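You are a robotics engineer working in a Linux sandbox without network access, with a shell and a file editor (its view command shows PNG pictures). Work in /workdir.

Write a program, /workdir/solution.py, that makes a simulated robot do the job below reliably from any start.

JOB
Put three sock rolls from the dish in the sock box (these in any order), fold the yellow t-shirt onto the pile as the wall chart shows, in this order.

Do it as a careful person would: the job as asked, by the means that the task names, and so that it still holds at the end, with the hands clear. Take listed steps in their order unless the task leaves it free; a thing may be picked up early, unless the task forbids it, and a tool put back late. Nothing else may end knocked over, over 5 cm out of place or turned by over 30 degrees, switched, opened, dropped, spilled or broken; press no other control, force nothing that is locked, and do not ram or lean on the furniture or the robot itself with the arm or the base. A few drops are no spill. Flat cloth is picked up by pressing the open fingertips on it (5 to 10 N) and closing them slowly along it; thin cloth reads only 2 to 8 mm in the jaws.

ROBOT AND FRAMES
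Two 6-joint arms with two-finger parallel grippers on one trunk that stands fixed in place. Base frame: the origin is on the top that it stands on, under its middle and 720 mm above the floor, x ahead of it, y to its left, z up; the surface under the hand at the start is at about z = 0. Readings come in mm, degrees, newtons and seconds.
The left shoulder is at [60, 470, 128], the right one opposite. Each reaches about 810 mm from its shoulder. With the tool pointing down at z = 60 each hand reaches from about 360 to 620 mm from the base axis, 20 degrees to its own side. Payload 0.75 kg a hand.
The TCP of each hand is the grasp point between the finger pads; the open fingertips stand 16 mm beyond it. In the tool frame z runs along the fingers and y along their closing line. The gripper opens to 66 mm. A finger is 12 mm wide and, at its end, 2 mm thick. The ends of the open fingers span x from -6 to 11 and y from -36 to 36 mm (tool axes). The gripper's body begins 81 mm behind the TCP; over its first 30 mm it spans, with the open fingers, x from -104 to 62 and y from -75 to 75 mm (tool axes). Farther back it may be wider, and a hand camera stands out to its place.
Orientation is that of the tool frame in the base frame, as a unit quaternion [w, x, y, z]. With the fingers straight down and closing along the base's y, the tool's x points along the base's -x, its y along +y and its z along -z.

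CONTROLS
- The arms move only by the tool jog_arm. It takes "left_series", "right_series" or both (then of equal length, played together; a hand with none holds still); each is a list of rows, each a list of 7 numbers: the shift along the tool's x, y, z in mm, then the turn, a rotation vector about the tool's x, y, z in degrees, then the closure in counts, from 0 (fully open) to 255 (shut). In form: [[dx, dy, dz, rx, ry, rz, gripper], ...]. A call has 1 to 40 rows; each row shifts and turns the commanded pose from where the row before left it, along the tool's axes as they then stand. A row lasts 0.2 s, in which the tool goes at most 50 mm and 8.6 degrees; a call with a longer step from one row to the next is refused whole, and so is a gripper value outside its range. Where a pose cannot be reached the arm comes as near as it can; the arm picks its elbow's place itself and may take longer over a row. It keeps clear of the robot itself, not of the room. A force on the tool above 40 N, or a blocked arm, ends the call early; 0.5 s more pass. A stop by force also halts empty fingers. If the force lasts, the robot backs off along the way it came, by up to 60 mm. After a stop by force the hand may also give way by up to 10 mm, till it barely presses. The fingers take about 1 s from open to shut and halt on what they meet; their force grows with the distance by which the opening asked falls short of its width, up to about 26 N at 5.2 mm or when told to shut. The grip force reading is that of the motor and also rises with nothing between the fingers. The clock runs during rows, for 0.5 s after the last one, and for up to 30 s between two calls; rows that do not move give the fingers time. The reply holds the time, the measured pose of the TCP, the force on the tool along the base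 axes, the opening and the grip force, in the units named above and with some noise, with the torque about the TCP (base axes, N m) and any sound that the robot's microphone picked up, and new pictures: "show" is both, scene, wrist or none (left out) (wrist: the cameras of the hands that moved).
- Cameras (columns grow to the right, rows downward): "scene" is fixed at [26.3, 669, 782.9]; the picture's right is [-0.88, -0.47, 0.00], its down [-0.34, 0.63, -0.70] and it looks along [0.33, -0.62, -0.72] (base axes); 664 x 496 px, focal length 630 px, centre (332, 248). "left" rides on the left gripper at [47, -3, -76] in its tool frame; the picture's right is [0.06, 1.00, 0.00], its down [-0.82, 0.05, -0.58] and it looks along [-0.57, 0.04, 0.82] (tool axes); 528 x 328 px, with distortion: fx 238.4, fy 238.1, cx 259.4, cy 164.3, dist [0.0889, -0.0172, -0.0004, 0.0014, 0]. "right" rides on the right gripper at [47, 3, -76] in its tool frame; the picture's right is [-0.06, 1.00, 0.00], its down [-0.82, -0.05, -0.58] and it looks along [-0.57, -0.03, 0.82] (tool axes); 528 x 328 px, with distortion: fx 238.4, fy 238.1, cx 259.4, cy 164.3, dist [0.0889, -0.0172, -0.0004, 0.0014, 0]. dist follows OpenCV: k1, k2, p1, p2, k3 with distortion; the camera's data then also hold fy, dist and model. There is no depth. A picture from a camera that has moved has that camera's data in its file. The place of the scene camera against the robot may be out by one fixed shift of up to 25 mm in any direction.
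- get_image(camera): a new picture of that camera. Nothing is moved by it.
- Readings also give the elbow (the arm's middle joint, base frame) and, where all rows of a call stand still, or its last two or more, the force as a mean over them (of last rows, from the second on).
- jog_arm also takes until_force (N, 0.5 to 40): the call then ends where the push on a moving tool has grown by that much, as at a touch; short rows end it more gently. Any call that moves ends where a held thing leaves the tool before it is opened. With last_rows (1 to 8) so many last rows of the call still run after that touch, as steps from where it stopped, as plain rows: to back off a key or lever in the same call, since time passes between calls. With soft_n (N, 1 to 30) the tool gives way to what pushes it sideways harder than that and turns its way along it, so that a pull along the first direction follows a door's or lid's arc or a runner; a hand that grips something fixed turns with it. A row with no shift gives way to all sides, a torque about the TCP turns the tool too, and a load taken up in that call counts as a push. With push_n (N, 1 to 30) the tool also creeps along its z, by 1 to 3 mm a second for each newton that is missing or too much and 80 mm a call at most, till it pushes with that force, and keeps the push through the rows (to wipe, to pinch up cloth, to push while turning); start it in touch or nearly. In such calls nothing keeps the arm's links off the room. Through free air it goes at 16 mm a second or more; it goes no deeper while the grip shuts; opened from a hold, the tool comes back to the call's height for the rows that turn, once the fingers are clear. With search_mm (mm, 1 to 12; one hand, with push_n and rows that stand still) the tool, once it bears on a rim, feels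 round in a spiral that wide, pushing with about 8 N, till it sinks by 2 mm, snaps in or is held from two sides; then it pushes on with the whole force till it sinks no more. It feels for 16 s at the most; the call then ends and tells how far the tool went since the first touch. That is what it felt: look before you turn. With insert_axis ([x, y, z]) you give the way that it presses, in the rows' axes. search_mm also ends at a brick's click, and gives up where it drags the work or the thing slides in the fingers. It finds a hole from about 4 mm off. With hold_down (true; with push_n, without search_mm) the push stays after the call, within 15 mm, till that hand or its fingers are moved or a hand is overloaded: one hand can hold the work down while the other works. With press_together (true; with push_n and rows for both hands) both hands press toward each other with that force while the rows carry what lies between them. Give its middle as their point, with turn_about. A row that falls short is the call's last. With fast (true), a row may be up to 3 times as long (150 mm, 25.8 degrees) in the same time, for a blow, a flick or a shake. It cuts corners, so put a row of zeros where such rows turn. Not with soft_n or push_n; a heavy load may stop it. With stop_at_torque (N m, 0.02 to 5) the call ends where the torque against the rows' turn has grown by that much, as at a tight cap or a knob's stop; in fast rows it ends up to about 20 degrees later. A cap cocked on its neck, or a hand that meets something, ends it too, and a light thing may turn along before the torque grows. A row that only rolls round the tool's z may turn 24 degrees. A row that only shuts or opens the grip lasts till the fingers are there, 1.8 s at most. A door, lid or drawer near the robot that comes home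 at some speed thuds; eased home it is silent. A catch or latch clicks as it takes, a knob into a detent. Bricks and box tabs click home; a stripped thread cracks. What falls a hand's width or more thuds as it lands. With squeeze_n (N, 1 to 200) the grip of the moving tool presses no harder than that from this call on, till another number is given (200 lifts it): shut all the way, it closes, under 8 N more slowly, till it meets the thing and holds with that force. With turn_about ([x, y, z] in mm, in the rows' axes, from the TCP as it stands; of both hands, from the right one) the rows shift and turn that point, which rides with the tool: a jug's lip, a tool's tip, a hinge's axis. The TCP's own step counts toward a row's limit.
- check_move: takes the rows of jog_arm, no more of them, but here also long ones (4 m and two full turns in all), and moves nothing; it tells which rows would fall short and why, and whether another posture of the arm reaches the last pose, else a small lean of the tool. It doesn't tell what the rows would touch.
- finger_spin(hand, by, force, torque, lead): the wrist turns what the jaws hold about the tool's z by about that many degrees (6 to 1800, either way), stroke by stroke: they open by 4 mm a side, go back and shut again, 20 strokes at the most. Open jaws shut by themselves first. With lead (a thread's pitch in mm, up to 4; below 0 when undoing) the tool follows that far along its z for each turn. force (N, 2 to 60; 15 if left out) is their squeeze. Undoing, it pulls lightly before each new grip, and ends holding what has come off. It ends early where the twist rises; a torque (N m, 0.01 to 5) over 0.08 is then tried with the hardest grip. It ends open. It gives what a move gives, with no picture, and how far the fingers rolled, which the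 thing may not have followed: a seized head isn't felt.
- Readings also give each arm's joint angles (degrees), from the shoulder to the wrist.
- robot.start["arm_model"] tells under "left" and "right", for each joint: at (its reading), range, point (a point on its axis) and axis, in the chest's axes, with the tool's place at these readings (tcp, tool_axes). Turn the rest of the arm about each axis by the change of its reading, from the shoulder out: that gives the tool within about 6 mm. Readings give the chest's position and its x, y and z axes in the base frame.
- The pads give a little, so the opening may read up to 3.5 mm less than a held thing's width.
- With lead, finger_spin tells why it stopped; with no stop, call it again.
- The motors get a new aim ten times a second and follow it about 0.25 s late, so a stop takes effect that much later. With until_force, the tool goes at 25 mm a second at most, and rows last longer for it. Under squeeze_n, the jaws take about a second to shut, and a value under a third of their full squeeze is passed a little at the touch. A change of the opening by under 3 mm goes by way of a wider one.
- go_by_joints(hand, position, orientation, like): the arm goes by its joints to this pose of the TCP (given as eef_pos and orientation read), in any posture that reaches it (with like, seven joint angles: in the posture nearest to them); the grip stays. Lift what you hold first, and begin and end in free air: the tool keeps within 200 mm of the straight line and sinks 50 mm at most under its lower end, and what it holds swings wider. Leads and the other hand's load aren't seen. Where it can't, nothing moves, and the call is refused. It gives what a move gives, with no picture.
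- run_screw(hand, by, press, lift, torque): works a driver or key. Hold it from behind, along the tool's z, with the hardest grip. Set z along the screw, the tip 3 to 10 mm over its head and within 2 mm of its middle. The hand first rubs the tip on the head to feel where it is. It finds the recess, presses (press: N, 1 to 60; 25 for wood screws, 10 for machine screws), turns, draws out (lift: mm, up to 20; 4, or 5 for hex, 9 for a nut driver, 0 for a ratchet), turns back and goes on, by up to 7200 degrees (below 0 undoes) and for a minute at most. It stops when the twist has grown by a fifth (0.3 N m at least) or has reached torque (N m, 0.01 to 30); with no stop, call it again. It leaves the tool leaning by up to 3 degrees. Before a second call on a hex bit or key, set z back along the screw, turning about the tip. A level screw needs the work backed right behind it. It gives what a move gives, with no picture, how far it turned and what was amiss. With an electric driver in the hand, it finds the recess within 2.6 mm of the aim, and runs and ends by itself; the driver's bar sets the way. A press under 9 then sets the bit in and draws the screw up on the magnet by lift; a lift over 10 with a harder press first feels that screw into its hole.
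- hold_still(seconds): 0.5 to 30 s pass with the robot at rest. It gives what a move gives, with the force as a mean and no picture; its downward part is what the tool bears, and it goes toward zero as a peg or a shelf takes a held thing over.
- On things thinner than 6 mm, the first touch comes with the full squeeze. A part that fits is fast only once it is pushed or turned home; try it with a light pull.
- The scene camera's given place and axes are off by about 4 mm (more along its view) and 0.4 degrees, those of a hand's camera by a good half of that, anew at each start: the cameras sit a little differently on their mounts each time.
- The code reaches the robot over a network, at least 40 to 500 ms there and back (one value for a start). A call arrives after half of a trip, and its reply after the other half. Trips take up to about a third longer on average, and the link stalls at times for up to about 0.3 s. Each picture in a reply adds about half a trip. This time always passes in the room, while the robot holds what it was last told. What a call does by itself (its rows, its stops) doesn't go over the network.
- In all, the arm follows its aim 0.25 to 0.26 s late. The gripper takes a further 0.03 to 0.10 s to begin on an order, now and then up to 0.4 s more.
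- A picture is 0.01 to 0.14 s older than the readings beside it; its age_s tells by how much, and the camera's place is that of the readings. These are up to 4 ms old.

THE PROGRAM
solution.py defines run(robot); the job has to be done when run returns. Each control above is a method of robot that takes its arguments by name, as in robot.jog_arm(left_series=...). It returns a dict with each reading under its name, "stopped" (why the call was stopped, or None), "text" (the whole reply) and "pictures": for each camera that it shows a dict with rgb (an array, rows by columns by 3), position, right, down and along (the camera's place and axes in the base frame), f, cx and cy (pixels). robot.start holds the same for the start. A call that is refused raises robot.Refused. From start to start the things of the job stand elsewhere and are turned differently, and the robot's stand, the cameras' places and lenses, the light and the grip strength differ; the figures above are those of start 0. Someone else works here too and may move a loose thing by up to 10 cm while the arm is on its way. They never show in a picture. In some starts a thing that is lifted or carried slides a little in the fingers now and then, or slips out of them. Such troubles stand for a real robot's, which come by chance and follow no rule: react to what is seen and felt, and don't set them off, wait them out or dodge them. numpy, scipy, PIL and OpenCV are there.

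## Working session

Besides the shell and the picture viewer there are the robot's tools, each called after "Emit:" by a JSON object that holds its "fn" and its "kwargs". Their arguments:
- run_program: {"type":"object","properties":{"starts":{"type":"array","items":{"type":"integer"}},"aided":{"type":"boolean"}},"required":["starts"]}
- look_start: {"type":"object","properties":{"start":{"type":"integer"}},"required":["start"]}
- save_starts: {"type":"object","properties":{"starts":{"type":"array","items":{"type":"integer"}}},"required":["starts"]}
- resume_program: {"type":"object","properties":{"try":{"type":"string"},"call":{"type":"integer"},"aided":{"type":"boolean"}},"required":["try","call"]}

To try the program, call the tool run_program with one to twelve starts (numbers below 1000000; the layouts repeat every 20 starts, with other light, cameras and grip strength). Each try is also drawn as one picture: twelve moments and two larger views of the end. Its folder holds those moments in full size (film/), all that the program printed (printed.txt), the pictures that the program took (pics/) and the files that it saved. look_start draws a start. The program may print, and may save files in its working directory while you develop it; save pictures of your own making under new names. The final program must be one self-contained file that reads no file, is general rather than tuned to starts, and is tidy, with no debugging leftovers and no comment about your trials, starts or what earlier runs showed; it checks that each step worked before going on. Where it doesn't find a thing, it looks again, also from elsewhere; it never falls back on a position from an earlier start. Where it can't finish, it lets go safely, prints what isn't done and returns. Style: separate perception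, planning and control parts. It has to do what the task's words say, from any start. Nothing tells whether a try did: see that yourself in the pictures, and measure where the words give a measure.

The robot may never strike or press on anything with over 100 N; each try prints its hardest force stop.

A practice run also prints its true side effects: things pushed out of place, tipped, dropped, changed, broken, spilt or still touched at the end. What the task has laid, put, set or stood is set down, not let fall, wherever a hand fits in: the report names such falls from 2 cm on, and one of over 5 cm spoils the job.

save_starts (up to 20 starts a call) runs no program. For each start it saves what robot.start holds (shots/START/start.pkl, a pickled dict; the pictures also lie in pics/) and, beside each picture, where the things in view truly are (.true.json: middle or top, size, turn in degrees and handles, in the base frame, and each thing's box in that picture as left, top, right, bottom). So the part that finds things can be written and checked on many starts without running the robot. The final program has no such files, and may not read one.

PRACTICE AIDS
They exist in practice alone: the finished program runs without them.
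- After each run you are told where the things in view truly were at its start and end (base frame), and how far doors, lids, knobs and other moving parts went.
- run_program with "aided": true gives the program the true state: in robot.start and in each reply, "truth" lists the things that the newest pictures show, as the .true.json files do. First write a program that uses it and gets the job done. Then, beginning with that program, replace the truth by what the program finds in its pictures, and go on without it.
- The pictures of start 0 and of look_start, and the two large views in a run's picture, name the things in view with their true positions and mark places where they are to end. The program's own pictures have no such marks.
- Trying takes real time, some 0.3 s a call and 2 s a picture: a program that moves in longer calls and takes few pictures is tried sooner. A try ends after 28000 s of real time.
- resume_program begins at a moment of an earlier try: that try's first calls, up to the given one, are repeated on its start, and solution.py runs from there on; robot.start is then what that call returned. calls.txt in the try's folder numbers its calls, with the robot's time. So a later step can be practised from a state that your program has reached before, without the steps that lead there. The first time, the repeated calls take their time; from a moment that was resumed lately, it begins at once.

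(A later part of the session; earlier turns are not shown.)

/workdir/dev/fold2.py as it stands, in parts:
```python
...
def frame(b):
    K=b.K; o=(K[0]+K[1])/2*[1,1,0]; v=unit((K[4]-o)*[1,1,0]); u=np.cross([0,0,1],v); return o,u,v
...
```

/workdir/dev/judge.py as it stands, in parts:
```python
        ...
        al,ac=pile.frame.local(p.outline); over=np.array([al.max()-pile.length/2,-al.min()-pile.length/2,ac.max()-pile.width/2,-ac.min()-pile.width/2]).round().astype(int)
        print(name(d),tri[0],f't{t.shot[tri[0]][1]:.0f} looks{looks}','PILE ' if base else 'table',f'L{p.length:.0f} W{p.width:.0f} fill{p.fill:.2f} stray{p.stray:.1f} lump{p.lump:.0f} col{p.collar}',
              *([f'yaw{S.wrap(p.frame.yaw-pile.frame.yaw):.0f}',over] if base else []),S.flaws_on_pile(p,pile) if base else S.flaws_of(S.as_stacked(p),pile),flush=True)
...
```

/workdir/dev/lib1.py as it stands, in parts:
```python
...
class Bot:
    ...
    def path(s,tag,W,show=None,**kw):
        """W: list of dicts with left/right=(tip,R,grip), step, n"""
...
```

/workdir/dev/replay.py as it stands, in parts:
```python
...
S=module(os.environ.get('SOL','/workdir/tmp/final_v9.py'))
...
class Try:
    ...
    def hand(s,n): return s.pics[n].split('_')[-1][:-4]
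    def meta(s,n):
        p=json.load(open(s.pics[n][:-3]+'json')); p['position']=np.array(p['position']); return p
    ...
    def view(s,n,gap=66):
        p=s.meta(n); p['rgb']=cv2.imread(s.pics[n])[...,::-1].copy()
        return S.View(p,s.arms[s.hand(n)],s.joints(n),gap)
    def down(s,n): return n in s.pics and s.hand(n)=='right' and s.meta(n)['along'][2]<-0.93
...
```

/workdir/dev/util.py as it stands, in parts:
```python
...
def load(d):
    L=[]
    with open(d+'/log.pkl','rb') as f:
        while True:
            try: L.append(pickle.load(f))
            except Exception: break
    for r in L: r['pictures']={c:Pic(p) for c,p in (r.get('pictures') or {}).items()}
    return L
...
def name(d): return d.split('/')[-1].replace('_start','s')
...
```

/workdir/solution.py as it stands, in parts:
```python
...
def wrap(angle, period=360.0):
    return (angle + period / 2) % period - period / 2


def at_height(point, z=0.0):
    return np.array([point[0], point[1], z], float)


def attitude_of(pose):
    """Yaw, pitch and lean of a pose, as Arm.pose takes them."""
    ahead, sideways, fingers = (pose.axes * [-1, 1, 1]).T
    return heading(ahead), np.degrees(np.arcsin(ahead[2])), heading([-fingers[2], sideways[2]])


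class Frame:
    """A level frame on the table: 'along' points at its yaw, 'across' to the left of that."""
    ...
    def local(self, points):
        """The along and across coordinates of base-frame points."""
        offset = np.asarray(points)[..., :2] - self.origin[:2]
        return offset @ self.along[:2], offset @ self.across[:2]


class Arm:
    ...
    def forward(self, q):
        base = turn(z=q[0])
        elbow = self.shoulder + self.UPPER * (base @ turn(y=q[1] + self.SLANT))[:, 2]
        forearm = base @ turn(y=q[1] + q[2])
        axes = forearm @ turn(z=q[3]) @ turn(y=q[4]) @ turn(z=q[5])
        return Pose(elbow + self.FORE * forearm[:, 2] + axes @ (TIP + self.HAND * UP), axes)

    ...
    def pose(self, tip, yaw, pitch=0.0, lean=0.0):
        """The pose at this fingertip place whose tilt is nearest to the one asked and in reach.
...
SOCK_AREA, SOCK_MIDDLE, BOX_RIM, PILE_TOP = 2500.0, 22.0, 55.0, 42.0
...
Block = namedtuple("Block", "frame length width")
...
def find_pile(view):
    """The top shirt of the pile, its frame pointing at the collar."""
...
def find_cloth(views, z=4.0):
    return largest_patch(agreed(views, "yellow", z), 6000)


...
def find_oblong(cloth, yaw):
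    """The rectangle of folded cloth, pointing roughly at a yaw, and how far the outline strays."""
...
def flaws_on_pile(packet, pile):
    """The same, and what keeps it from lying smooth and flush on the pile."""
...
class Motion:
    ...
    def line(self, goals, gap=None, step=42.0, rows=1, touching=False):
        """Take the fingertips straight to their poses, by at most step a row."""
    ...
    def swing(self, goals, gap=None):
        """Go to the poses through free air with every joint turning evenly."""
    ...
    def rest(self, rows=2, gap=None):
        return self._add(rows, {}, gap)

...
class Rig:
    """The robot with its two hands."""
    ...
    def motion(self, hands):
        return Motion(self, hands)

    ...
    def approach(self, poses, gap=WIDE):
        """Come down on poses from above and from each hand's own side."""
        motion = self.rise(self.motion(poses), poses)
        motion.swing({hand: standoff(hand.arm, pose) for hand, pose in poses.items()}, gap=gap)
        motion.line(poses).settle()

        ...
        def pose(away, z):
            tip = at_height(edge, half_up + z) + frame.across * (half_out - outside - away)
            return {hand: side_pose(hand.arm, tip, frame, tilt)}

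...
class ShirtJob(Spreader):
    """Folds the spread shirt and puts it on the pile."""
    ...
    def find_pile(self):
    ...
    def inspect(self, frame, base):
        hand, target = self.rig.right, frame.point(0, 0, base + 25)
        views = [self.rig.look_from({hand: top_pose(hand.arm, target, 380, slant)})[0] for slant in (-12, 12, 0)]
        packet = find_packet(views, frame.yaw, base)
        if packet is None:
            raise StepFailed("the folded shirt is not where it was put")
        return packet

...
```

```bash
cd /workdir && nproc && cat > dev/near.py <<'E'
"""near.py: clearance of the stacked shirt from the right arm's base"""
import sys; sys.path.insert(0,'/workdir/dev')
from replay import *
from multiprocessing import Pool
def one(d):
  try:
    t=Try(d); pile=None; i=20; out=[]
    while i<len(t.ns):
        tri=t.ns[i:i+3]; z=[t.meta(n)['position'][2] for n in tri]
        if t.down(tri[0]) and z[0]>490 and len(tri)>1 and t.down(tri[1]): pile=S.find_pile(t.view(tri[1])) or pile; i+=2; continue
        if pile and len(tri)==3 and all(t.hand(n)=='right' and t.meta(n)['along'][2]<-.9 for n in tri) and 330<min(z) and max(z)<490:
            base=42 if t.meta(tri[2])['position'][1]<-330 else 0
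            out.append((tri,base,pile)); i+=3; continue
        i+=1
    s=''
    for tri,base,pile in out:
        c=S.find_cloth([t.view(tri[2])],base+18); b,_=S.find_oblong(c,pile.frame.yaw); o=c.outline
        if not base: s+=f'{name(d)} table at {b.frame.origin[:2].round()} yaw {b.frame.yaw:.0f} L{b.length:.0f}\n'; continue
        al,ac=pile.frame.local(o); over=np.array([al.max()-pile.length/2,-al.min()-pile.length/2,ac.max()-pile.width/2,-ac.min()-pile.width/2]).round().astype(int)
        s+=f'{name(d)} pile {pile.frame.origin[:2].round()} yaw {pile.frame.yaw:.0f} PL{pile.length:.0f} | L{b.length:.0f} off {np.round(pile.frame.local(b.frame.origin))} dyaw {S.wrap(b.frame.yaw-pile.frame.yaw):.1f} over {over} minx102 {o[np.abs(o[:,1]+470)<102,0].min():.0f} minx45 {o[np.abs(o[:,1]+470)<45,0].min():.0f} radial {np.hypot(o[:,0]-60,o[:,1]+470).min():.0f}\n'
    return s
  except Exception as e: return f'{d} {e!r}\n'
if __name__=='__main__':
    ds=[d for d in sorted(glob.glob('/workdir/runs/*start*')) if int(d.split('start')[1])%20 in (2,11,15) and int(d.split('/')[-1][:3])>=int(sys.argv[1])]
    ds.sort(key=lambda d:int(d.split('start')[1])%20)
    with Pool(4) as p: print(''.join(p.map(one,ds)))
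E
SOL=/workdir/tmp/final_v10.py OMP_NUM_THREADS=1 timeout 550 python3 dev/near.py 26; grep -n "off_the_arm =" runs/0[23]*/solution.py | awk -F: '{print substr($1,6,3), $3}' | sort -u
```

```text
2
026s1042 table at [273. -68.] yaw 2 L219
026s1042 pile [ 284. -437.] yaw -2 PL225 | L209 off [10. -2.] dyaw 0.9 over [  6 -13  -3   3] minx102 186 minx45 188 radial 134
026s1042 pile [ 284. -437.] yaw -2 PL225 | L213 off [ 9. -2.] dyaw 0.3 over [  6 -11  -3   5] minx102 184 minx45 184 radial 125
030s1282 table at [300. -69.] yaw -1 L230
030s1282 pile [ 284. -435.] yaw -2 PL225 | L222 off [9. 3.] dyaw 2.1 over [10 -8 14  1] minx102 180 minx45 180 radial 120
030s1282 pile [ 284. -435.] yaw -2 PL225 | L223 off [8. 3.] dyaw 1.2 over [10 -6 14  1] minx102 178 minx45 178 radial 118
030s1282 pile [ 284. -435.] yaw -2 PL225 | L223 off [8. 2.] dyaw 1.1 over [10 -6 14  1] minx102 178 minx45 178 radial 118
030s1462 table at [312. -59.] yaw -1 L226
030s1462 pile [ 285. -433.] yaw -2 PL225 | L223 off [11.  7.] dyaw 2.0 over [13 -9 16  3] minx102 184 minx45 184 radial 124
030s1462 pile [ 285. -433.] yaw -2 PL225 | L220 off [9. 4.] dyaw 0.3 over [ 9 -9 14  9] minx102 182 minx45 184 radial 124
031s1742 table at [310. -64.] yaw 0 L225
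031s1742 pile [ 285. -435.] yaw -1 PL226 | L220 off [ 8. -4.] dyaw -1.8 over [ 11 -10  10   9] minx102 182 minx45 182 radial 124
031s1742 pile [ 285. -435.] yaw -1 PL226 | L220 off [ 8. -4.] dyaw -3.0 over [ 11 -10  10  11] minx102 182 minx45 182 radial 124
031s1742 pile [ 285. -435.] yaw -1 PL226 | L220 off [ 8. -4.] dyaw -3.0 over [ 11 -10  10  11] minx102 182 minx45 182 radial 123
033s1762 table at [305. -65.] yaw -7 L229
033s1762 pile [ 284. -436.] yaw -1 PL225 | L183 off [28. 30.] dyaw 21.3 over [11  2 78  3] minx102 190 minx45 226 radial 163
033s1762 pile [ 284. -436.] yaw -1 PL225 | L182 off [29. 26.] dyaw 20.3 over [13  2 74  5] minx102 188 minx45 226 radial 162
033s1762 pile [ 284. -436.] yaw -1 PL225 | L185 off [26. 27.] dyaw 22.8 over [13  2 76  5] minx102 188 minx45 224 radial 161
033s1762 pile [ 284. -436.] yaw -1 PL225 | L187 off [25. 28.] dyaw 23.6 over [10  4 78  5] minx102 186 minx45 222 radial 161
033s1762 pile [ 284. -436.] yaw -1 PL225 | L188 off [25. 28.] dyaw 23.3 over [12  2 76  7] minx102 186 minx45 220 radial 161
033s1962 table at [301. -65.] yaw 1 L228
033s1962 pile [ 283. -435.] yaw -1 PL226 | L215 off [-0. -4.] dyaw 3.9 over [-3 -1  4 10] minx102 172 minx45 172 radial 112
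033s1962 pile [ 283. -435.] yaw -1 PL226 | L220 off [ 2. -4.] dyaw 4.4 over [ 5  0  4 10] minx102 170 minx45 170 radial 113
036s1762 table at [306. -62.] yaw 2 L227
036s1762 pile [ 284. -436.] yaw -2 PL225 | L216 off [7. 3.] dyaw 6.0 over [ 9 -2  4  2] minx102 176 minx45 176 radial 123
036s1762 pile [ 284. -436.] yaw -2 PL225 | L218 off [6. 2.] dyaw 5.2 over [11 -2  4  3] minx102 176 minx45 176 radial 121
036s1762 pile [ 284. -436.] yaw -2 PL225 | L220 off [7. 1.] dyaw 4.8 over [12 -2  4  3] minx102 176 minx45 176 radial 122
036s2182 table at [319. -65.] yaw -9 L220
036s2182 pile [ 286. -432.] yaw -3 PL226 | L214 off [11. -4.] dyaw 3.2 over [  9 -12   0  13] minx102 186 minx45 186 radial 129
036s2182 pile [ 286. -432.] yaw -3 PL226 | L217 off [12. -5.] dyaw 2.4 over [ 11 -12  -1  11] minx102 186 minx45 186 radial 128
036s2182 pile [ 286. -432.] yaw -3 PL226 | L218 off [11. -4.] dyaw 1.8 over [ 11 -12  -1  11] minx102 186 minx45 186 radial 127
037s2242 table at [315. -65.] yaw 0 L222
037s2242 pile [ 286. -433.] yaw -2 PL226 | L219 off [8. 6.] dyaw 2.3 over [ 5 -6  7 -2] minx102 180 minx45 182 radial 124
037s2242 pile [ 286. -433.] yaw -2 PL226 | L219 off [8. 5.] dyaw 2.0 over [ 7 -6  7 -1] minx102 180 minx45 182 radial 124
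041s2742 table at [305. -67.] yaw -2 L224
041s2742 pile [ 284. -436.] yaw -1 PL224 | L214 off [2. 4.] dyaw -3.5 over [ 1 -4 13  1] minx102 176 minx45 178 radial 118
041s2742 pile [ 284. -436.] yaw -1 PL224 | L219 off [3. 4.] dyaw -4.6 over [ 1 -3 13  2] minx102 176 minx45 176 radial 116
031s1651 table at [269. -70.] yaw 18 L232
031s1651 pile [ 298. -462.] yaw 14 PL226 | L230 off [ 0. -4.] dyaw 2.2 over [ 8  7  3 14] minx102 174 minx45 174 radial 115
031s1651 pile [ 298. -462.] yaw 14 PL226 | L230 off [ 0. -5.] dyaw 2.2 over [ 8  6  3 15] minx102 174 minx45 174 radial 115
031s1651 pile [ 298. -462.] yaw 14 PL226 | L230 off [ 1. -4.] dyaw 2.3 over [ 8  6  3 15] minx102 174 minx45 174 radial 115
037s2431 table at [272. -70.] yaw 15 L233
037s2431 pile [ 300. -461.] yaw 14 PL226 | L225 off [5. 1.] dyaw -0.1 over [10  1  4  5] minx102 172 minx45 180 radial 126
037s2431 pile [ 300. -461.] yaw 14 PL226 | L225 off [5. 0.] dyaw -0.2 over [11  1  4  7] minx102 172 minx45 180 radial 125
040s2511 table at [277. -64.] yaw 14 L212
040s2511 pile [ 300. -462.] yaw 14 PL225 | L210 off [-1.  3.] dyaw 2.3 over [-4 -2 11  3] minx102 172 minx45 180 radial 125
040s2511 pile [ 300. -462.] yaw 14 PL225 | L209 off [-1.  4.] dyaw 2.2 over [-4 -2 12  3] minx102 174 minx45 180 radial 126
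041s2871 table at [270. -69.] yaw 15 L217
041s2871 pile [ 299. -462.] yaw 14 PL226 | L214 off [ 6. -4.] dyaw -1.1 over [ 6 -7  4 11] minx102 180 minx45 186 radial 129
041s2871 pile [ 299. -462.] yaw 14 PL226 | L215 off [ 5. -4.] dyaw -1.9 over [ 5 -6  4 12] minx102 180 minx45 186 radial 129
026s1095 table at [269. -61.] yaw 13 L225
026s1095 pile [ 294. -442.] yaw 24 PL226 | L219 off [14. -7.] dyaw -7.8 over [ 13 -13   7  17] minx102 180 minx45 190 radial 133
026s1095 pile [ 294. -442.] yaw 24 PL226 | L223 off [17. -9.] dyaw -8.5 over [ 15 -17   5  16] minx102 180 minx45 192 radial 138
026s1095 pile [ 294. -442.] yaw 24 PL226 | L220 off [15. -8.] dyaw -8.6 over [ 14 -16   5  14] minx102 180 minx45 192 radial 137
026s1095 pile [ 294. -442.] yaw 24 PL226 | L220 off [16. -7.] dyaw -8.6 over [ 15 -17   6  16] minx102 180 minx45 192 radial 138
030s1335 table at [274. -68.] yaw 13 L226
030s1335 pile [ 293. -443.] yaw 23 PL226 | L217 off [6. 3.] dyaw -5.3 over [ 6 -3 12  2] minx102 172 minx45 182 radial 125
030s1335 pile [ 293. -443.] yaw 23 PL226 | L219 off [7. 3.] dyaw -5.5 over [ 6 -3 12  2] minx102 172 minx45 182 radial 125
033s1915 table at [269. -66.] yaw 13 L225
033s1915 pile [ 293. -443.] yaw 23 PL225 | L222 off [ 6. -0.] dyaw -0.8 over [11 -2  2  4] minx102 164 minx45 174 radial 122
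033s1915 pile [ 293. -443.] yaw 23 PL225 | L224 off [ 7. -0.] dyaw -0.8 over [11 -2  3  5] minx102 166 minx45 174 radial 122
036s2095 table at [270. -67.] yaw 13 L222
036s2095 pile [ 293. -444.] yaw 23 PL226 | L223 off [10.  1.] dyaw 3.6 over [15 -5 11  6] minx102 164 minx45 174 radial 122
036s2095 pile [ 293. -444.] yaw 23 PL226 | L224 off [10.  1.] dyaw 3.4 over [14 -5 11  5] minx102 164 minx45 174 radial 122
036s2095 pile [ 293. -444.] yaw 23 PL226 | L225 off [10.  1.] dyaw 3.2 over [16 -5 11  6] minx102 164 minx45 174 radial 122
040s2595 table at [273. -62.] yaw 14 L222
040s2595 pile [ 295. -441.] yaw 23 PL225 | L221 off [ 7. -2.] dyaw 0.4 over [10 -3  2  6] minx102 164 minx45 174 radial 121
040s2595 pile [ 295. -441.] yaw 23 PL225 | L221 off [ 7. -2.] dyaw 0.6 over [10 -2  2  7] minx102 166 minx45 174 radial 122
041s2915 table at [272. -69.] yaw 15 L223
041s2915 pile [ 293. -445.] yaw 23 PL226 | L221 off [11. -4.] dyaw 1.2 over [13 -9 -2  7] minx102 168 minx45 176 radial 123
041s2915 pile [ 293. -445.] yaw 23 PL226 | L222 off [10. -4.] dyaw 0.6 over [13 -6 -2  6] minx102 168 minx45 176 radial 123

026     off_the_arm = np.clip(240 - length(pile.origin - at_height(Arm(-1).shoulder)), 0, 6)
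027     off_the_arm = np.clip(240 - length(pile.origin - at_height(Arm(-1).shoulder)), 0, 6)
028     off_the_arm = np.clip(240 - length(pile.origin - at_height(Arm(-1).shoulder)), 0, 6)
029     off_the_arm = np.clip(240 - length(pile.origin - at_height(Arm(-1).shoulder)), 0, 6)
030     off_the_arm = np.clip(240 - length(pile.origin - at_height(Arm(-1).shoulder)), 0, 6)
031     off_the_arm = np.clip(240 - length(pile.origin - at_height(Arm(-1).shoulder)), 0, 6)
032     off_the_arm = np.clip(240 - length(pile.origin - at_height(Arm(-1).shoulder)), 0, 6)
033     off_the_arm = np.clip(240 - length(pile.origin - at_height(Arm(-1).shoulder)), 0, 6)
034     off_the_arm = np.clip(240 - length(pile.origin - at_height(Arm(-1).shoulder)), 0, 6)
035     off_the_arm = np.clip(240 - length(pile.origin - at_height(Arm(-1).shoulder)), 0, 6)
036     off_the_arm = np.clip(240 - length(pile.origin - at_height(Arm(-1).shoulder)), 0, 6)
037     off_the_arm = np.clip(240 - length(pile.origin - at_height(Arm(-1).shoulder)), 0, 6)
038     off_the_arm = np.clip(240 - length(pile.origin - at_height(Arm(-1).shoulder)), 0, 6)
039     off_the_arm = np.clip(240 - length(pile.origin - at_height(Arm(-1).shoulder)), 0, 6)
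```

```bash
cd /workdir && sed -n 925,1290p solution.py
```

```text
PRESS = 11.0  # the force reading, friction included, with which fingertips press on cloth
SAFE_HEIGHT = 170.0
ROW_SHIFT, ROW_TURN, ROWS_PER_CALL = 49.5, 8.5, 40

Sample = namedtuple("Sample", "joints gap touching")


class StepFailed(Exception):
    """A step did not have its effect; the job looks again and carries on from what it sees."""


def standoff(arm, pose):
    """A pose above another one and a little toward the arm's own side."""
    inward = np.clip(200 - arm.side * pose.tip[1], 0, 90)
    return arm.pose(at_height(pose.tip, SAFE_HEIGHT) + [0, arm.side * inward, 0], *attitude_of(pose))


def pressing(arm, pose, gap):
    """The aim at which open fingertips press lightly at a pose; a stretched arm gives more."""
    lowest_corner = np.abs(pose.axes[2, :2]) @ [8.5, gap / 2]
    give = 9 * (length((pose.tip - arm.shoulder)[:2]) / 650) ** 2
    return Pose(pose.tip + (lowest_corner + 1 - give) * UP, pose.axes)


class Hand:
    """One gripper: its readings, its aim, and the rows that lead it there."""

    def __init__(self, name, side, reading):
        self.name, self.side, self.arm = name, side, Arm(side)
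        self.reading = reading
        self.gap = self.width if self.width > 15 else 0.0
        self.resync()

    def resync(self):
        """Take the measured pose for the commanded one, as the robot does after a stop."""
        self.command = self.read_pose
        self.joints = self.arm.inverse(self.command)
        self.relax()

    def relax(self):
        """Stop pushing the joints against their friction, so that the arm gives way to a light touch."""
        self.sense = np.zeros(6)

    def trim(self):
        """At rest in free air, put what the hand is off its aim down to the commanded pose."""
        implied = self.arm.forward(self.arm.inverse(self.read_pose) + self.lag())
        turned = length(turn_between(implied.axes, self.command.axes)) > 1.8
        self.command = implied if turned else Pose(implied.tip, self.command.axes)

    @property
    def read_pose(self):
        axes = Rotation.from_quat(np.roll(self.reading[self.name + "_orientation"], -1)).as_matrix()
        return Pose(self.reading[self.name + "_eef_pos"] + axes @ TIP, axes)

    @property
    def tip(self):
        return self.arm.forward(self.arm.inverse(self.read_pose) + self.arm.offsets).tip

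    @property
    def aim(self):
        return self.arm.forward(self.joints + self.arm.offsets)

    @property
    def attitude(self):
        return attitude_of(self.aim)

    @property
    def holds(self):
        return self.gap == 0 and self.width > 1.4

    @property
    def width(self):
        return self.reading[self.name + "_width"]

    @property
    def force(self):
        now = self.reading[self.name + "_wrist_force"]
        return np.array(self.reading.get(self.name + "_mean force", now))

    def shifted(self, shift):
        return Pose(self.aim.tip + shift, self.aim.axes)

    def lag(self):
        """By how much the soft joints trail their command, from weight and friction."""
        q, sense = self.joints, self.sense
        lever = np.sin(np.radians([q[1] + Arm.SLANT, q[1] + q[2]])).mean()
        sag = np.array([0, 0.6 - 2.1 * lever, 0.2 * lever - 0.15, 0, 0, 0])
        friction = np.array([0.2, 0.3 + lever, 0.75 - 0.7 * lever, 0.2, 0.2, 0.2])
        return sag + friction * sense

    def next_row(self, sample):
        """The row toward a sample, and whether it gets there."""
        if not sample.touching:
            self.sense = np.clip(self.sense + (sample.joints - self.joints) / 0.3, -1, 1)
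        self.joints = sample.joints
        old, new = self.command, self.arm.forward(self.joints + self.lag())
        tcp = old.tip - old.axes @ TIP
        shift = old.axes.T @ (new.tip - new.axes @ TIP - tcp)
        twist = turn_between(old.axes, new.axes)
        if sample.gap != self.gap and length(shift) < 0.5:
            shift[0] += 1.0  # a row that only works the jaws would wait for them
        share = 1 / max(1.0, length(shift) / ROW_SHIFT, length(twist) / ROW_TURN)
        shift, twist = np.round(shift * share, 4), np.round(twist * share, 4)
        axes = old.axes @ turn(*twist)
        self.command, self.gap = Pose(tcp + old.axes @ shift + axes @ TIP, axes), sample.gap
        counts = int(np.clip(round(255 * (1 - self.gap / WIDE)), 0, 255))
        return [*shift.tolist(), *twist.tolist(), counts], share == 1


class Motion:
    """A path for one or both hands, put together leg by leg and then run."""

    def __init__(self, rig, hands):
        self.rig = rig
        self.samples = [{hand: Sample(hand.joints, hand.gap, False) for hand in hands}]

    def _add(self, rows, joints_at, gap, touching=False):
        last = self.samples[-1]
        for t in np.arange(1, rows + 1) / rows:
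            self.samples.append({
                hand: Sample(joints_at[hand](t) if hand in joints_at else was.joints,
                             was.gap if gap is None else was.gap + t * (gap - was.gap), touching)
                for hand, was in last.items()})
        return self

    def line(self, goals, gap=None, step=42.0, rows=1, touching=False):
        """Take the fingertips straight to their poses, by at most step a row."""
        def leg(arm, start, shift, twist):
            return lambda t: arm.inverse(
                Pose(start.tip + t * shift, start.axes @ turn(*t * twist))) - arm.offsets

        legs = {}
        for hand, goal in goals.items():
            start = hand.arm.forward(self.samples[-1][hand].joints + hand.arm.offsets)
            shift, twist = goal.tip - start.tip, turn_between(start.axes, goal.axes)
            rows = max(rows, int(np.ceil(max(length(shift) / step, length(twist) / 8))))
            legs[hand] = leg(hand.arm, start, shift, twist)
        return self._add(rows, legs, gap, touching)

    def swing(self, goals, gap=None):
        """Go to the poses through free air with every joint turning evenly."""
        def leg(start, end):
            return lambda t: start + t * (end - start)

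        legs, rows = {}, 1
        for hand, goal in goals.items():
            legs[hand] = leg(self.samples[-1][hand].joints, hand.arm.inverse(goal) - hand.arm.offsets)
            way = [hand.arm.forward(legs[hand](t)) for t in np.linspace(0, 1, 7)]
            for a, b in zip(way, way[1:]):
                pace = max(length(b.tip - a.tip) / 46, length(turn_between(a.axes, b.axes)) / 8.2)
                rows = max(rows, int(np.ceil(6 * pace)))
        return self._add(rows, legs, gap)

    def rest(self, rows=2, gap=None):
        return self._add(rows, {}, gap)

    def settle(self):
        """Run a path that ends in free air, and trim the hands there."""
        self.rest(1).run()
        for hand in self.samples[-1]:
            hand.trim()

    def run(self, keep_hold=True, **options):
        todo = self.samples[1:]
        holders = [hand for hand, sample in self.samples[-1].items() if hand.holds and sample.gap == 0]
        while todo:
            series, done_before, done = {hand: [] for hand in todo[0]}, [], 0
            while done < len(todo) and len(done_before) < ROWS_PER_CALL:
                steps = {hand: hand.next_row(sample) for hand, sample in todo[done].items()}
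                for hand, (row, _) in steps.items():
                    series[hand].append(row)
                done_before.append(done)
                done += all(arrived for _, arrived in steps.values())
            stop = self.rig.jog(series, **options)
            if stop:
                row = re.search(r"row (\d+)", stop)
                done = done_before[min(int(row.group(1)), len(done_before)) - 1 if row else -1]
                for hand in series:
                    hand.command, hand.gap = hand.read_pose, todo[done][hand].gap
            blocked = stop and "left the tool" not in stop
            if blocked or (keep_hold and not all(hand.holds for hand in holders)):
                for hand in series if stop else []:
                    hand.resync()
                raise StepFailed(stop if blocked else "the hold has slipped")
            todo = todo[done:]


class Rig:
    """The robot with its two hands."""

    def __init__(self, robot):
        self.robot = robot
        self.left, self.right = Hand("left", 1, robot.start), Hand("right", -1, robot.start)
        self.hands = (self.left, self.right)

    @property
    def span(self):
        return length(self.left.tip - self.right.tip)

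    @property
    def time(self):
        return self.left.reading["time_s"]

    def motion(self, hands):
        return Motion(self, hands)

    def jog(self, series, **options):
        """Run rows, and tell why if they did not get through."""
        rows = {hand.name + "_series": rows for hand, rows in series.items()}
        try:
            reply = self.robot.jog_arm(**rows, **options)
        except self.robot.Refused as refusal:
            return f"refused: {refusal}"
        for hand in self.hands:
            hand.reading = reply
            if f"{hand.name} hand out of reach" in reply["text"]:
                hand.trim()
        shortfall = max(map(float, re.findall(r"short by ([\d.]+) mm", reply["text"])), default=0)
        return reply["stopped"] or ("out of reach" if shortfall > 25 else None)

    def look(self, hand):
        picture = self.robot.get_image(camera=hand.name)["pictures"][hand.name]
        return View(picture, hand.arm, hand.arm.inverse(hand.read_pose), hand.width)

    def look_from(self, poses):
        """Rise clear of the table, go to the poses with open jaws and take their pictures."""
        self.rise(self.motion(poses), poses).swing(poses, gap=WIDE).rest(1).run()
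        return [self.look(hand) for hand in poses]

    def postures(self, q):
        return {hand: hand.arm.forward(hand.arm.mirrored(q)) for hand in self.hands}

    def survey(self):
        """Look round the room, and learn from it where the hands and their cameras truly are."""
        arms, views = [hand.arm for hand in self.hands], []
        for change in (0, 3):
            for q in SURVEY + [OVERVIEW]:
                with suppress(StepFailed):
                    views += self.look_from(self.postures(np.add(q, change)))
            agreeing = calibrate(views, arms)
            if agreeing > 1200:
                break
        for arm in arms:
            learn_table_tint(views, arm)

    @staticmethod
    def rise(motion, hands):
        low = {hand: standoff(hand.arm, hand.aim) for hand in hands if hand.aim.tip[2] < SAFE_HEIGHT - 10}
        return motion.line(low) if low else motion

    def make_room_for(self, hands):
        """Take a hand that has no part in the next step out of the way."""
        for hand in set(self.hands) - set(hands):
            if hand.side * hand.aim.tip[1] < 250 and hand.aim.tip[2] < 550:
                aside = hand.arm.pose(np.array([330.0, 300.0 * hand.side, 260.0]), *hand.attitude)
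                self.rise(self.motion([hand]), [hand]).swing({hand: aside}).run()

    def approach(self, poses, gap=WIDE):
        """Come down on poses from above and from each hand's own side."""
        motion = self.rise(self.motion(poses), poses)
        motion.swing({hand: standoff(hand.arm, pose) for hand, pose in poses.items()}, gap=gap)
        motion.line(poses).settle()

    def press(self, hands, force, step):
        """Bring hands that touch the table to about this force on it, going down by steps at most."""
        for _ in range(4):
            lacking = {hand: force - hand.force[2] for hand in hands}
            deeper = {hand: hand.shifted(-UP * np.clip(lack, lack / 4, step))
                      for hand, lack in lacking.items() if not -6 < lack < 2.5}
            if not deeper:
                break
            self.motion(deeper).line(deeper, touching=True).rest().run()

    def pinch(self, poses, gap, shifts):
        """Press the open fingertips on the cloth and shut them along it, moving on by the shifts."""
        above = {hand: Pose(pose.tip + 32 * UP, pose.axes) for hand, pose in poses.items()}
        down = {hand: pressing(hand.arm, pose, gap) for hand, pose in poses.items()}
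        self.motion(poses).line(above, gap=gap, rows=2).line(down, step=12).rest().run()
        self.press(poses, PRESS, 6.0)
        shut = {hand: hand.shifted(shifts[hand]) for hand in poses}
        self.motion(poses).line(shut, gap=0.0, rows=int(gap / 5), touching=True).rest().run(squeeze_n=200)

    def scoop(self, hand, edge, frame, depth):
        """Grip all layers at the right edge of folded cloth: one finger pins them, the other goes under."""
        last_tilt, outside, gap = 35, 8, depth + 19
        tilt = np.degrees(np.arcsin(11 / gap))
        half_out, half_up = direction(tilt)[:2] * gap / 2

        def pose(away, z):
            tip = at_height(edge, half_up + z) + frame.across * (half_out - outside - away)
            return {hand: side_pose(hand.arm, tip, frame, tilt)}

        self.approach(pose(4, 60), gap=gap)
        self.motion([hand]).line(pose(2, 32), step=14).settle()
        self.motion([hand]).line(pose(0, 6), step=9).line(pose(0, -2), step=5).rest().run()
        self.press([hand], 9.0, 2.5)
        hand.relax()  # a finger that presses hard would jam
        eased = hand.shifted(UP * max(0, hand.force[2] - 9) / 4)
        tip = eased.tip + frame.across * (depth + outside - half_out) - 1.5 * UP
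        motion = self.motion([hand]).line({hand: eased}, rows=2, touching=True)
        motion.line({hand: side_pose(hand.arm, tip, frame, last_tilt)}, gap=0.0, rows=9, touching=True)
        motion.rest().run(squeeze_n=200)

    def withdraw(self, ways, gap, far):
        """Open the jaws, draw them off the cloth along the ways, and rise upright."""
        def moved(distance, z, lean):
            return {hand: hand.arm.pose(hand.aim.tip + distance * way + z * UP,
                                        *np.multiply(hand.attitude, [1, 1, lean]))
                    for hand, way in ways.items()}

        motion = self.motion(ways).line(moved(4, 6, 1), gap=gap, rows=3)
        motion.line(moved(far, 8, 0.6), step=12).line(moved(far, 70, 0), step=25).run()

    def let_go(self, shifts, sweep=1.0, gap=22.0):
        """Open while moving on by the shifts, stroke farther that way, and rise."""
        def moved(share, z):
            return {hand: hand.arm.pose(hand.aim.tip + share * shift + z * UP, *hand.attitude)
                    for hand, shift in shifts.items()}

        motion = self.motion(shifts).line(moved(1, 0), gap=gap, rows=3)
        motion.line(moved(1 + sweep, 0), step=15).line(moved(1 + sweep, 70)).run()


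# ---------------------------------------------------------------------------
# The job
# ---------------------------------------------------------------------------

SOCKS_WANTED = 3
ALL_LAYERS = 5.6  # the least that the jaws read with both halves of the folded shirt in them
LAST_FRESH_START = 1600.0  # a fold begun after so many seconds is the last
SOCK_GRIP_Z, SOCK_CARRY_Z, SOCK_SQUEEZE = 11.0, 100.0, 14.0


class SockJob:
    """Moves the sock rolls into the box with the left hand while the right one watches the box."""

    PLACES = [(370, 320), (300, 200), (470, 250), (450, 430), (260, 380)]

    def __init__(self, rig):
        self.rig, self.hand, self.watcher = rig, rig.left, rig.right
        self.box, self.socks = None, []

    def look(self):
        self.box, self.socks = None, []
        for place in self.PLACES:
            view, = self.rig.look_from({self.hand: top_pose(self.hand.arm, at_height(place), 540)})
            self.box = self.box or find_box(view)
            self.socks += [sock for sock in find_socks(view)
                           if all(length(sock.origin - known.origin) > 25 for known in self.socks)]
            if self.box and len(self.socks) >= SOCKS_WANTED:
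                break
        if self.box is None:
            raise StepFailed("the box is not to be seen")

    def stored(self):
        return [sock for sock in self.socks if is_inside(self.box, sock.origin)]

    def loose(self):
        return [sock for sock in self.socks if sock not in self.stored()]

    def run(self):
        for _ in range(12):
            sock = None
            try:
                self.look()
                if len(self.stored()) >= SOCKS_WANTED:
```

```bash
cd /workdir && cat build.sh; cat dev/res.py; cat dev/ed.py
```

```text
#!/bin/bash
# build.sh [dev files...]  (no args: final)
cd /workdir
python3 - "$@" <<'P'
import sys,glob,re
parts=[open(f).read().strip('\n') for f in sorted(glob.glob('src/*.py'))]
if len(sys.argv)>1: parts+=[open(f).read().strip('\n') for f in sys.argv[1:] if f!='dev']+[open('dev/proxy.py').read()]
t='\n\n\n'.join(parts).rstrip('\n')+'\n'
if len(sys.argv)==1: t=''.join(l for l in t.splitlines(True) if not l.rstrip().endswith('#DEV'))
open('solution.py','w').write(t); compile(t,'solution.py','exec'); print('built',t.count('\n'),'lines')
P
P=dict(roll=(140,20))
def cheat_face(job,shirt):
    if START<0: return True
    S=job.rig.robot.truth.get('small yellow t-shirt')
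    if S: c=np.array(S['own_corners']); log('FACEDOWN',np.cross(S['neck']-c[0],c[1]-c[0])[2]>0,*shirt.origin[:2].round(1),round(shirt.yaw,1))
def save_state(arms):
    if START>=0: pickle.dump({'arms':[np.r_[a.offsets,a.camera_error,a.table_tint] for a in arms]},open('state.pkl','wb'))
def restore(robot,src):
    rig=Rig(robot); st=pickle.load(open('/workdir/runs/'+src+'/state.pkl','rb'))
    if START>=0: pickle.dump(st,open('state.pkl','wb'))
    for h,v in zip(rig.hands,st['arms']): h.arm.offsets,h.arm.camera_error,h.arm.table_tint=v[:6],v[6:12],v[12:]
    return ShirtJob(rig)
class Out(Exception): pass
def limit(robot,job,n):
    _l=job.look; c=[0]
    def look():
        _l(); c[0]+=1
        if START<0 or c[0]>n: raise Out()
    job.look=look

def corners(job,F,tag):
    snap('drag'); S=job.rig.robot.truth.get('small yellow t-shirt'); h=job.rig.right
    if not S: return
    C=np.array(S['corners']); a,c=Frame(h.tip,F.yaw).local(C); k=np.argsort(c)[:2]; k=k[np.argsort(-a[k])]
    log('C',round(h.attitude[2]),'z',round(h.tip[2]),'collar,fold corner',np.c_[a,c,C[:,2]][k].round().tolist(),'left',np.sort(c)[2:].round(),job.rig.robot.truth['folded pink t-shirt']['centre'])
def sub(f,a,b,n=1):
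    t=open(f).read(); assert a in t,(f,a); open(f,'w').write(t.replace(a,b,n))
def cut(f,a,b,new):
    t=open(f).read(); i=t.index(a); j=t.index(b,i) if b else len(t); open(f,'w').write(t[:i]+new+t[j:])
def add(f,new): open(f,'a').write(new)
H,G,P,L,C,J=['/workdir/src/'+n for n in('00_head.py','10_geometry.py','20_perception.py','30_planning.py','40_control.py','50_job.py')]
X='/workdir/dev/x3.py'
```

```bash
cd /workdir && cat > dev/t_head.py <<'E'
import pickle
def restored(robot,cal):
    rig=Rig(robot)
    for h,v in zip(rig.hands,pickle.load(open('/workdir/tmp/cal_'+cal+'.pkl','rb'))): h.arm.offsets,h.arm.camera_error,h.arm.table_tint=v
    return ShirtJob(rig)
E
cat > dev/t1.py <<'E'
def run(robot):
    job=restored(robot,'041s2742'); rig=job.rig
    print(robot.start['right_joint angles'],robot.start['right_elbow'])
    rig.motion([rig.right]).swing({rig.right:rig.right.arm.forward(np.array([0,-11,60,0,100,0.]))}).rest(10).run()
    print(rig.right.reading['right_joint angles'])
E
cat tmp/final_v10.py dev/t_head.py dev/t1.py > solution.py; ls tmp/cal_041s2742.pkl
```

```text
tmp/cal_041s2742.pkl
```

Emit:
{"fn": "resume_program", "kwargs": {"try": "041_start2742", "call": 192}}

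```text
start 2742: the program ran to its end; ended at 370 s after 1 calls; force stops 0; side effects: small tee is still touched; picture: runs/042_start2742/film.png
truly, at the start (base frame, mm): sock roll middle [430.0, 243.0, 22.0], turned -92.0 degrees; sock box top [285.0, 340.0, 4.0], turned -90.0 degrees; sock roll middle [442.0, 314.0, 22.0], turned -99.0 degrees; sock roll middle [454.0, 385.0, 22.0], turned -106.0 degrees; small yellow t-shirt middle [282.0, -69.0, 32.0], its own corners (two of the hem, then the upper outer ends) [[361.0, -65.0, 1.0], [289.0, -73.0, 1.0], [233.0, 29.0, 1.0], [337.0, -146.0, 1.0]], the middle of its top edge [198.0, -47.0, 5.0], 20% lying open; folded pink t-shirt middle [282.0, -434.0, 31.0], turned -93.0 degrees; folded blue t-shirt middle [287.0, -448.0, 10.0], turned -97.0 degrees; sock box middle [285.0, 340.0, 28.0], turned -90.0 degrees; dish middle [442.0, 314.0, 8.0], turned -99.0 degrees
truly, at the end (base frame, mm): sock roll middle [280.0, 283.0, 22.0], turned -89.0 degrees; sock box top [285.0, 340.0, 4.0], turned -90.0 degrees; sock roll middle [280.0, 339.0, 22.0], turned -90.0 degrees; sock roll middle [279.0, 392.0, 22.0], turned -90.0 degrees; small yellow t-shirt middle [272.0, -431.0, 55.0], its own corners (two of the hem, then the upper outer ends) [[338.0, -408.0, 47.0], [332.0, -453.0, 54.0], [288.0, -500.0, 54.0], [301.0, -412.0, 57.0]], the middle of its top edge [385.0, -443.0, 43.0], 29% lying open; folded pink t-shirt middle [282.0, -434.0, 31.0], turned -93.0 degrees
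[-2.8, -32.5, 0.0, 102.1, 24.0, 83.4, 138.8] [-51.0, -463.9, 413.2]
[-0.6, -11.4, 0.0, 60.7, 0.7, 100.2, -1.0]
```

```bash
cd /workdir && cat > dev/t2.py <<'E'
def report(p,tag):
    o=p.outline; r=np.hypot(o[:,0]-60,o[:,1]+470)
    print(tag,f'L{p.length:.0f} W{p.width:.0f} fill{p.fill:.2f} stray{p.stray:.1f} lump{p.lump:.0f}',p.frame.origin.round(),round(p.frame.yaw,1),'radial',r.min().round(),o[r.argmin()],flaws_on_pile(p,PILE))
PILE=Block(Frame((284,-436),-1),224,190)
def run(robot):
    job=restored(robot,'041s2742'); rig=job.rig; hand=rig.right
    p=job.inspect(PILE.frame,PILE_TOP); report(p,'before')
    base=at_height(hand.arm.shoulder)
    nearest=p.outline[np.linalg.norm(p.outline-base,axis=1).argmin()]
    ahead=p.frame.ahead()
    def at(d,z): return {hand:hand.arm.pose(at_height(nearest,PILE_TOP+z)+d*ahead.along,ahead.yaw)}
    print(attitude_of(at(25,8)[hand]))
    rig.approach(at(25,70),gap=50.0)
    rig.motion([hand]).line(at(25,8),step=15).rest().run(); print(hand.force,hand.tip)
    rig.motion([hand]).line(at(35,8),step=4,touching=True).rest().run(); print(hand.force,hand.tip)
    rig.motion([hand]).line(at(35,70),step=25).run()
    p=job.inspect(PILE.frame,PILE_TOP); report(p,'after')
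E
cat tmp/final_v10.py dev/t_head.py dev/t2.py > solution.py
```

```text
(no output)
```

Emit:
{"fn": "resume_program", "kwargs": {"try": "041_start2742", "call": 192}}

```text
start 2742: the program ran to its end; ended at 385 s after 16 calls; force stops 0; side effects: small tee is still touched; picture: runs/043_start2742/film.png
truly, at the start (base frame, mm): sock roll middle [430.0, 243.0, 22.0], turned -92.0 degrees; sock box top [285.0, 340.0, 4.0], turned -90.0 degrees; sock roll middle [442.0, 314.0, 22.0], turned -99.0 degrees; sock roll middle [454.0, 385.0, 22.0], turned -106.0 degrees; small yellow t-shirt middle [282.0, -69.0, 32.0], its own corners (two of the hem, then the upper outer ends) [[361.0, -65.0, 1.0], [289.0, -73.0, 1.0], [233.0, 29.0, 1.0], [337.0, -146.0, 1.0]], the middle of its top edge [198.0, -47.0, 5.0], 20% lying open; folded pink t-shirt middle [282.0, -434.0, 31.0], turned -93.0 degrees; folded blue t-shirt middle [287.0, -448.0, 10.0], turned -97.0 degrees; sock box middle [285.0, 340.0, 28.0], turned -90.0 degrees; dish middle [442.0, 314.0, 8.0], turned -99.0 degrees
truly, at the end (base frame, mm): sock roll middle [280.0, 283.0, 22.0], turned -89.0 degrees; sock box top [285.0, 340.0, 4.0], turned -90.0 degrees; sock roll middle [280.0, 339.0, 22.0], turned -90.0 degrees; sock roll middle [279.0, 392.0, 22.0], turned -90.0 degrees; small yellow t-shirt middle [273.0, -431.0, 54.0], its own corners (two of the hem, then the upper outer ends) [[338.0, -408.0, 47.0], [333.0, -453.0, 54.0], [290.0, -500.0, 54.0], [301.0, -412.0, 57.0]], the middle of its top edge [386.0, -442.0, 43.0], 29% lying open; folded pink t-shirt middle [282.0, -434.0, 31.0], turned -93.0 degrees; folded blue t-shirt middle [287.0, -448.0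, 10.0], turned -97.0 degrees
before L216 W187 fill0.98 stray5.6 lump9 [ 286. -432.    0.] -5.6 radial 116.0 [ 176. -470.    0.] []
(-5.5565732658727995, np.float64(-0.0), 0.0)
[-0.97  1.7   9.26] [ 202.97272208 -472.01202364   49.6419045 ]
[-14.87   1.88  23.84] [ 205.79349183 -472.95101373   48.19015298]
after L217 W188 fill0.98 stray5.2 lump11 [ 286. -433.    0.] -4.8 radial 116.0 [ 176. -470.    0.] []
```

```bash
cd /workdir && python3 - <<'E'
t=open('dev/t2.py').read()
i=t.index("    rig.approach(at(25,70)"); j=t.index("    p=job.inspect(PILE.frame,PILE_TOP); report(p,'after')")
t=t[:i]+'''    rig.approach(at(25,70),gap=50.0)
    rig.motion([hand]).line(at(25,12),step=15).rest().run(); print(hand.force,hand.tip)
    for d in (31,37,43):
        rig.motion([hand]).line(at(d,12),step=4).rest().run(); print(hand.force,hand.tip)
    rig.motion([hand]).line(at(43,70),step=25).run()
'''+t[j:]
open('dev/t2.py','w').write(t)
E
cat tmp/final_v10.py dev/t_head.py dev/t2.py > solution.py
```

```text
(no output)
```

Emit:
{"fn": "resume_program", "kwargs": {"try": "041_start2742", "call": 192}}

```text
start 2742: the program ran to its end; ended at 388 s after 18 calls; force stops 0; side effects: small tee is still touched; picture: runs/044_start2742/film.png
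truly, at the start (base frame, mm): sock roll middle [430.0, 243.0, 22.0], turned -92.0 degrees; sock box top [285.0, 340.0, 4.0], turned -90.0 degrees; sock roll middle [442.0, 314.0, 22.0], turned -99.0 degrees; sock roll middle [454.0, 385.0, 22.0], turned -106.0 degrees; small yellow t-shirt middle [282.0, -69.0, 32.0], its own corners (two of the hem, then the upper outer ends) [[361.0, -65.0, 1.0], [289.0, -73.0, 1.0], [233.0, 29.0, 1.0], [337.0, -146.0, 1.0]], the middle of its top edge [198.0, -47.0, 5.0], 20% lying open; folded pink t-shirt middle [282.0, -434.0, 31.0], turned -93.0 degrees; folded blue t-shirt middle [287.0, -448.0, 10.0], turned -97.0 degrees; sock box middle [285.0, 340.0, 28.0], turned -90.0 degrees; dish middle [442.0, 314.0, 8.0], turned -99.0 degrees
truly, at the end (base frame, mm): sock roll middle [280.0, 283.0, 22.0], turned -89.0 degrees; sock box top [285.0, 340.0, 4.0], turned -90.0 degrees; sock roll middle [280.0, 339.0, 22.0], turned -90.0 degrees; sock roll middle [279.0, 392.0, 22.0], turned -90.0 degrees; small yellow t-shirt middle [273.0, -431.0, 55.0], its own corners (two of the hem, then the upper outer ends) [[338.0, -408.0, 47.0], [333.0, -453.0, 54.0], [289.0, -500.0, 54.0], [301.0, -412.0, 57.0]], the middle of its top edge [386.0, -443.0, 43.0], 29% lying open; folded pink t-shirt middle [282.0, -434.0, 31.0], turned -93.0 degrees; folded blue t-shirt middle [287.0, -448.0, 10.0], turned -97.0 degrees
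before L218 W187 fill0.98 stray6.7 lump9 [ 286. -432.    0.] -5.8 radial 116.0 [ 176. -470.    0.] []
(-5.753596468781097, np.float64(-0.0), 0.0)
[ 0.47 -0.41  4.7 ] [ 201.05820407 -472.49304604   52.87424498]
[-5.5  -0.56 -0.51] [ 206.60430339 -472.51351936   53.32822621]
[-5.66  0.8  -0.25] [ 212.86648799 -472.93466419   53.38412851]
[-5.44  0.99 -0.84] [ 218.06351718 -473.35237927   53.14173591]
after L215 W188 fill0.98 stray4.8 lump11 [ 286. -432.    0.] -5.5 radial 116.0 [ 176. -470.    0.] []
```

```bash
cd /workdir && python3 - <<'E'
t=open('dev/t2.py').read()
i=t.index("    rig.approach(at(25,70)"); j=t.index("    p=job.inspect(PILE.frame,PILE_TOP); report(p,'after')")
t=t[:i]+'''    rig.approach(at(22,70),gap=50.0)
    rig.motion([hand]).line(at(22,6),step=15).rest().run(); print(hand.force,hand.tip)
    for d in (28,34,40):
        rig.motion([hand]).line(at(d,6),step=4).rest().run(); print(hand.force,hand.tip)
    rig.motion([hand]).line(at(40,70),step=25).run()
'''+t[j:]
open('dev/t2.py','w').write(t)
E
cat tmp/final_v10.py dev/t_head.py dev/t2.py > solution.py
```

```text
(no output)
```

Emit:
{"fn": "resume_program", "kwargs": {"try": "041_start2742", "call": 192}}

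```text
start 2742: the program ran to its end; ended at 388 s after 18 calls; force stops 0; side effects: none; picture: runs/045_start2742/film.png
truly, at the start (base frame, mm): sock roll middle [430.0, 243.0, 22.0], turned -92.0 degrees; sock box top [285.0, 340.0, 4.0], turned -90.0 degrees; sock roll middle [442.0, 314.0, 22.0], turned -99.0 degrees; sock roll middle [454.0, 385.0, 22.0], turned -106.0 degrees; small yellow t-shirt middle [282.0, -69.0, 32.0], its own corners (two of the hem, then the upper outer ends) [[361.0, -65.0, 1.0], [289.0, -73.0, 1.0], [233.0, 29.0, 1.0], [337.0, -146.0, 1.0]], the middle of its top edge [198.0, -47.0, 5.0], 20% lying open; folded pink t-shirt middle [282.0, -434.0, 31.0], turned -93.0 degrees; folded blue t-shirt middle [287.0, -448.0, 10.0], turned -97.0 degrees; sock box middle [285.0, 340.0, 28.0], turned -90.0 degrees; dish middle [442.0, 314.0, 8.0], turned -99.0 degrees
truly, at the end (base frame, mm): sock roll middle [280.0, 283.0, 22.0], turned -89.0 degrees; sock box top [285.0, 340.0, 4.0], turned -90.0 degrees; sock roll middle [280.0, 339.0, 22.0], turned -90.0 degrees; sock roll middle [279.0, 392.0, 22.0], turned -90.0 degrees; small yellow t-shirt middle [275.0, -431.0, 55.0], its own corners (two of the hem, then the upper outer ends) [[339.0, -407.0, 47.0], [336.0, -451.0, 54.0], [294.0, -499.0, 54.0], [302.0, -411.0, 57.0]], the middle of its top edge [388.0, -441.0, 43.0], 29% lying open; folded pink t-shirt middle [282.0, -434.0, 31.0], turned -93.0 degrees; folded blue t-shirt middle [287.0, -448.0, 10.0], turned -97.0 degrees
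before L217 W187 fill0.98 stray6.8 lump8 [ 286. -432.    0.] -5.8 radial 116.0 [ 176. -470.    0.] []
(-5.750389103066169, np.float64(-0.0), 0.0)
[-2.93  1.73 15.52] [ 200.11853654 -472.31668975   48.76344053]
[-9.66  0.3   9.05] [ 204.69645997 -472.62042814   49.11556418]
[-10.31   0.45   8.81] [ 209.77310288 -472.94851328   48.56793187]
[-10.06   0.92   8.28] [ 215.36336346 -473.88762856   48.7249552 ]
after L215 W188 fill0.97 stray4.2 lump10 [ 288. -432.    0.] -4.0 radial 120.0 [ 180. -470.    0.] []
```

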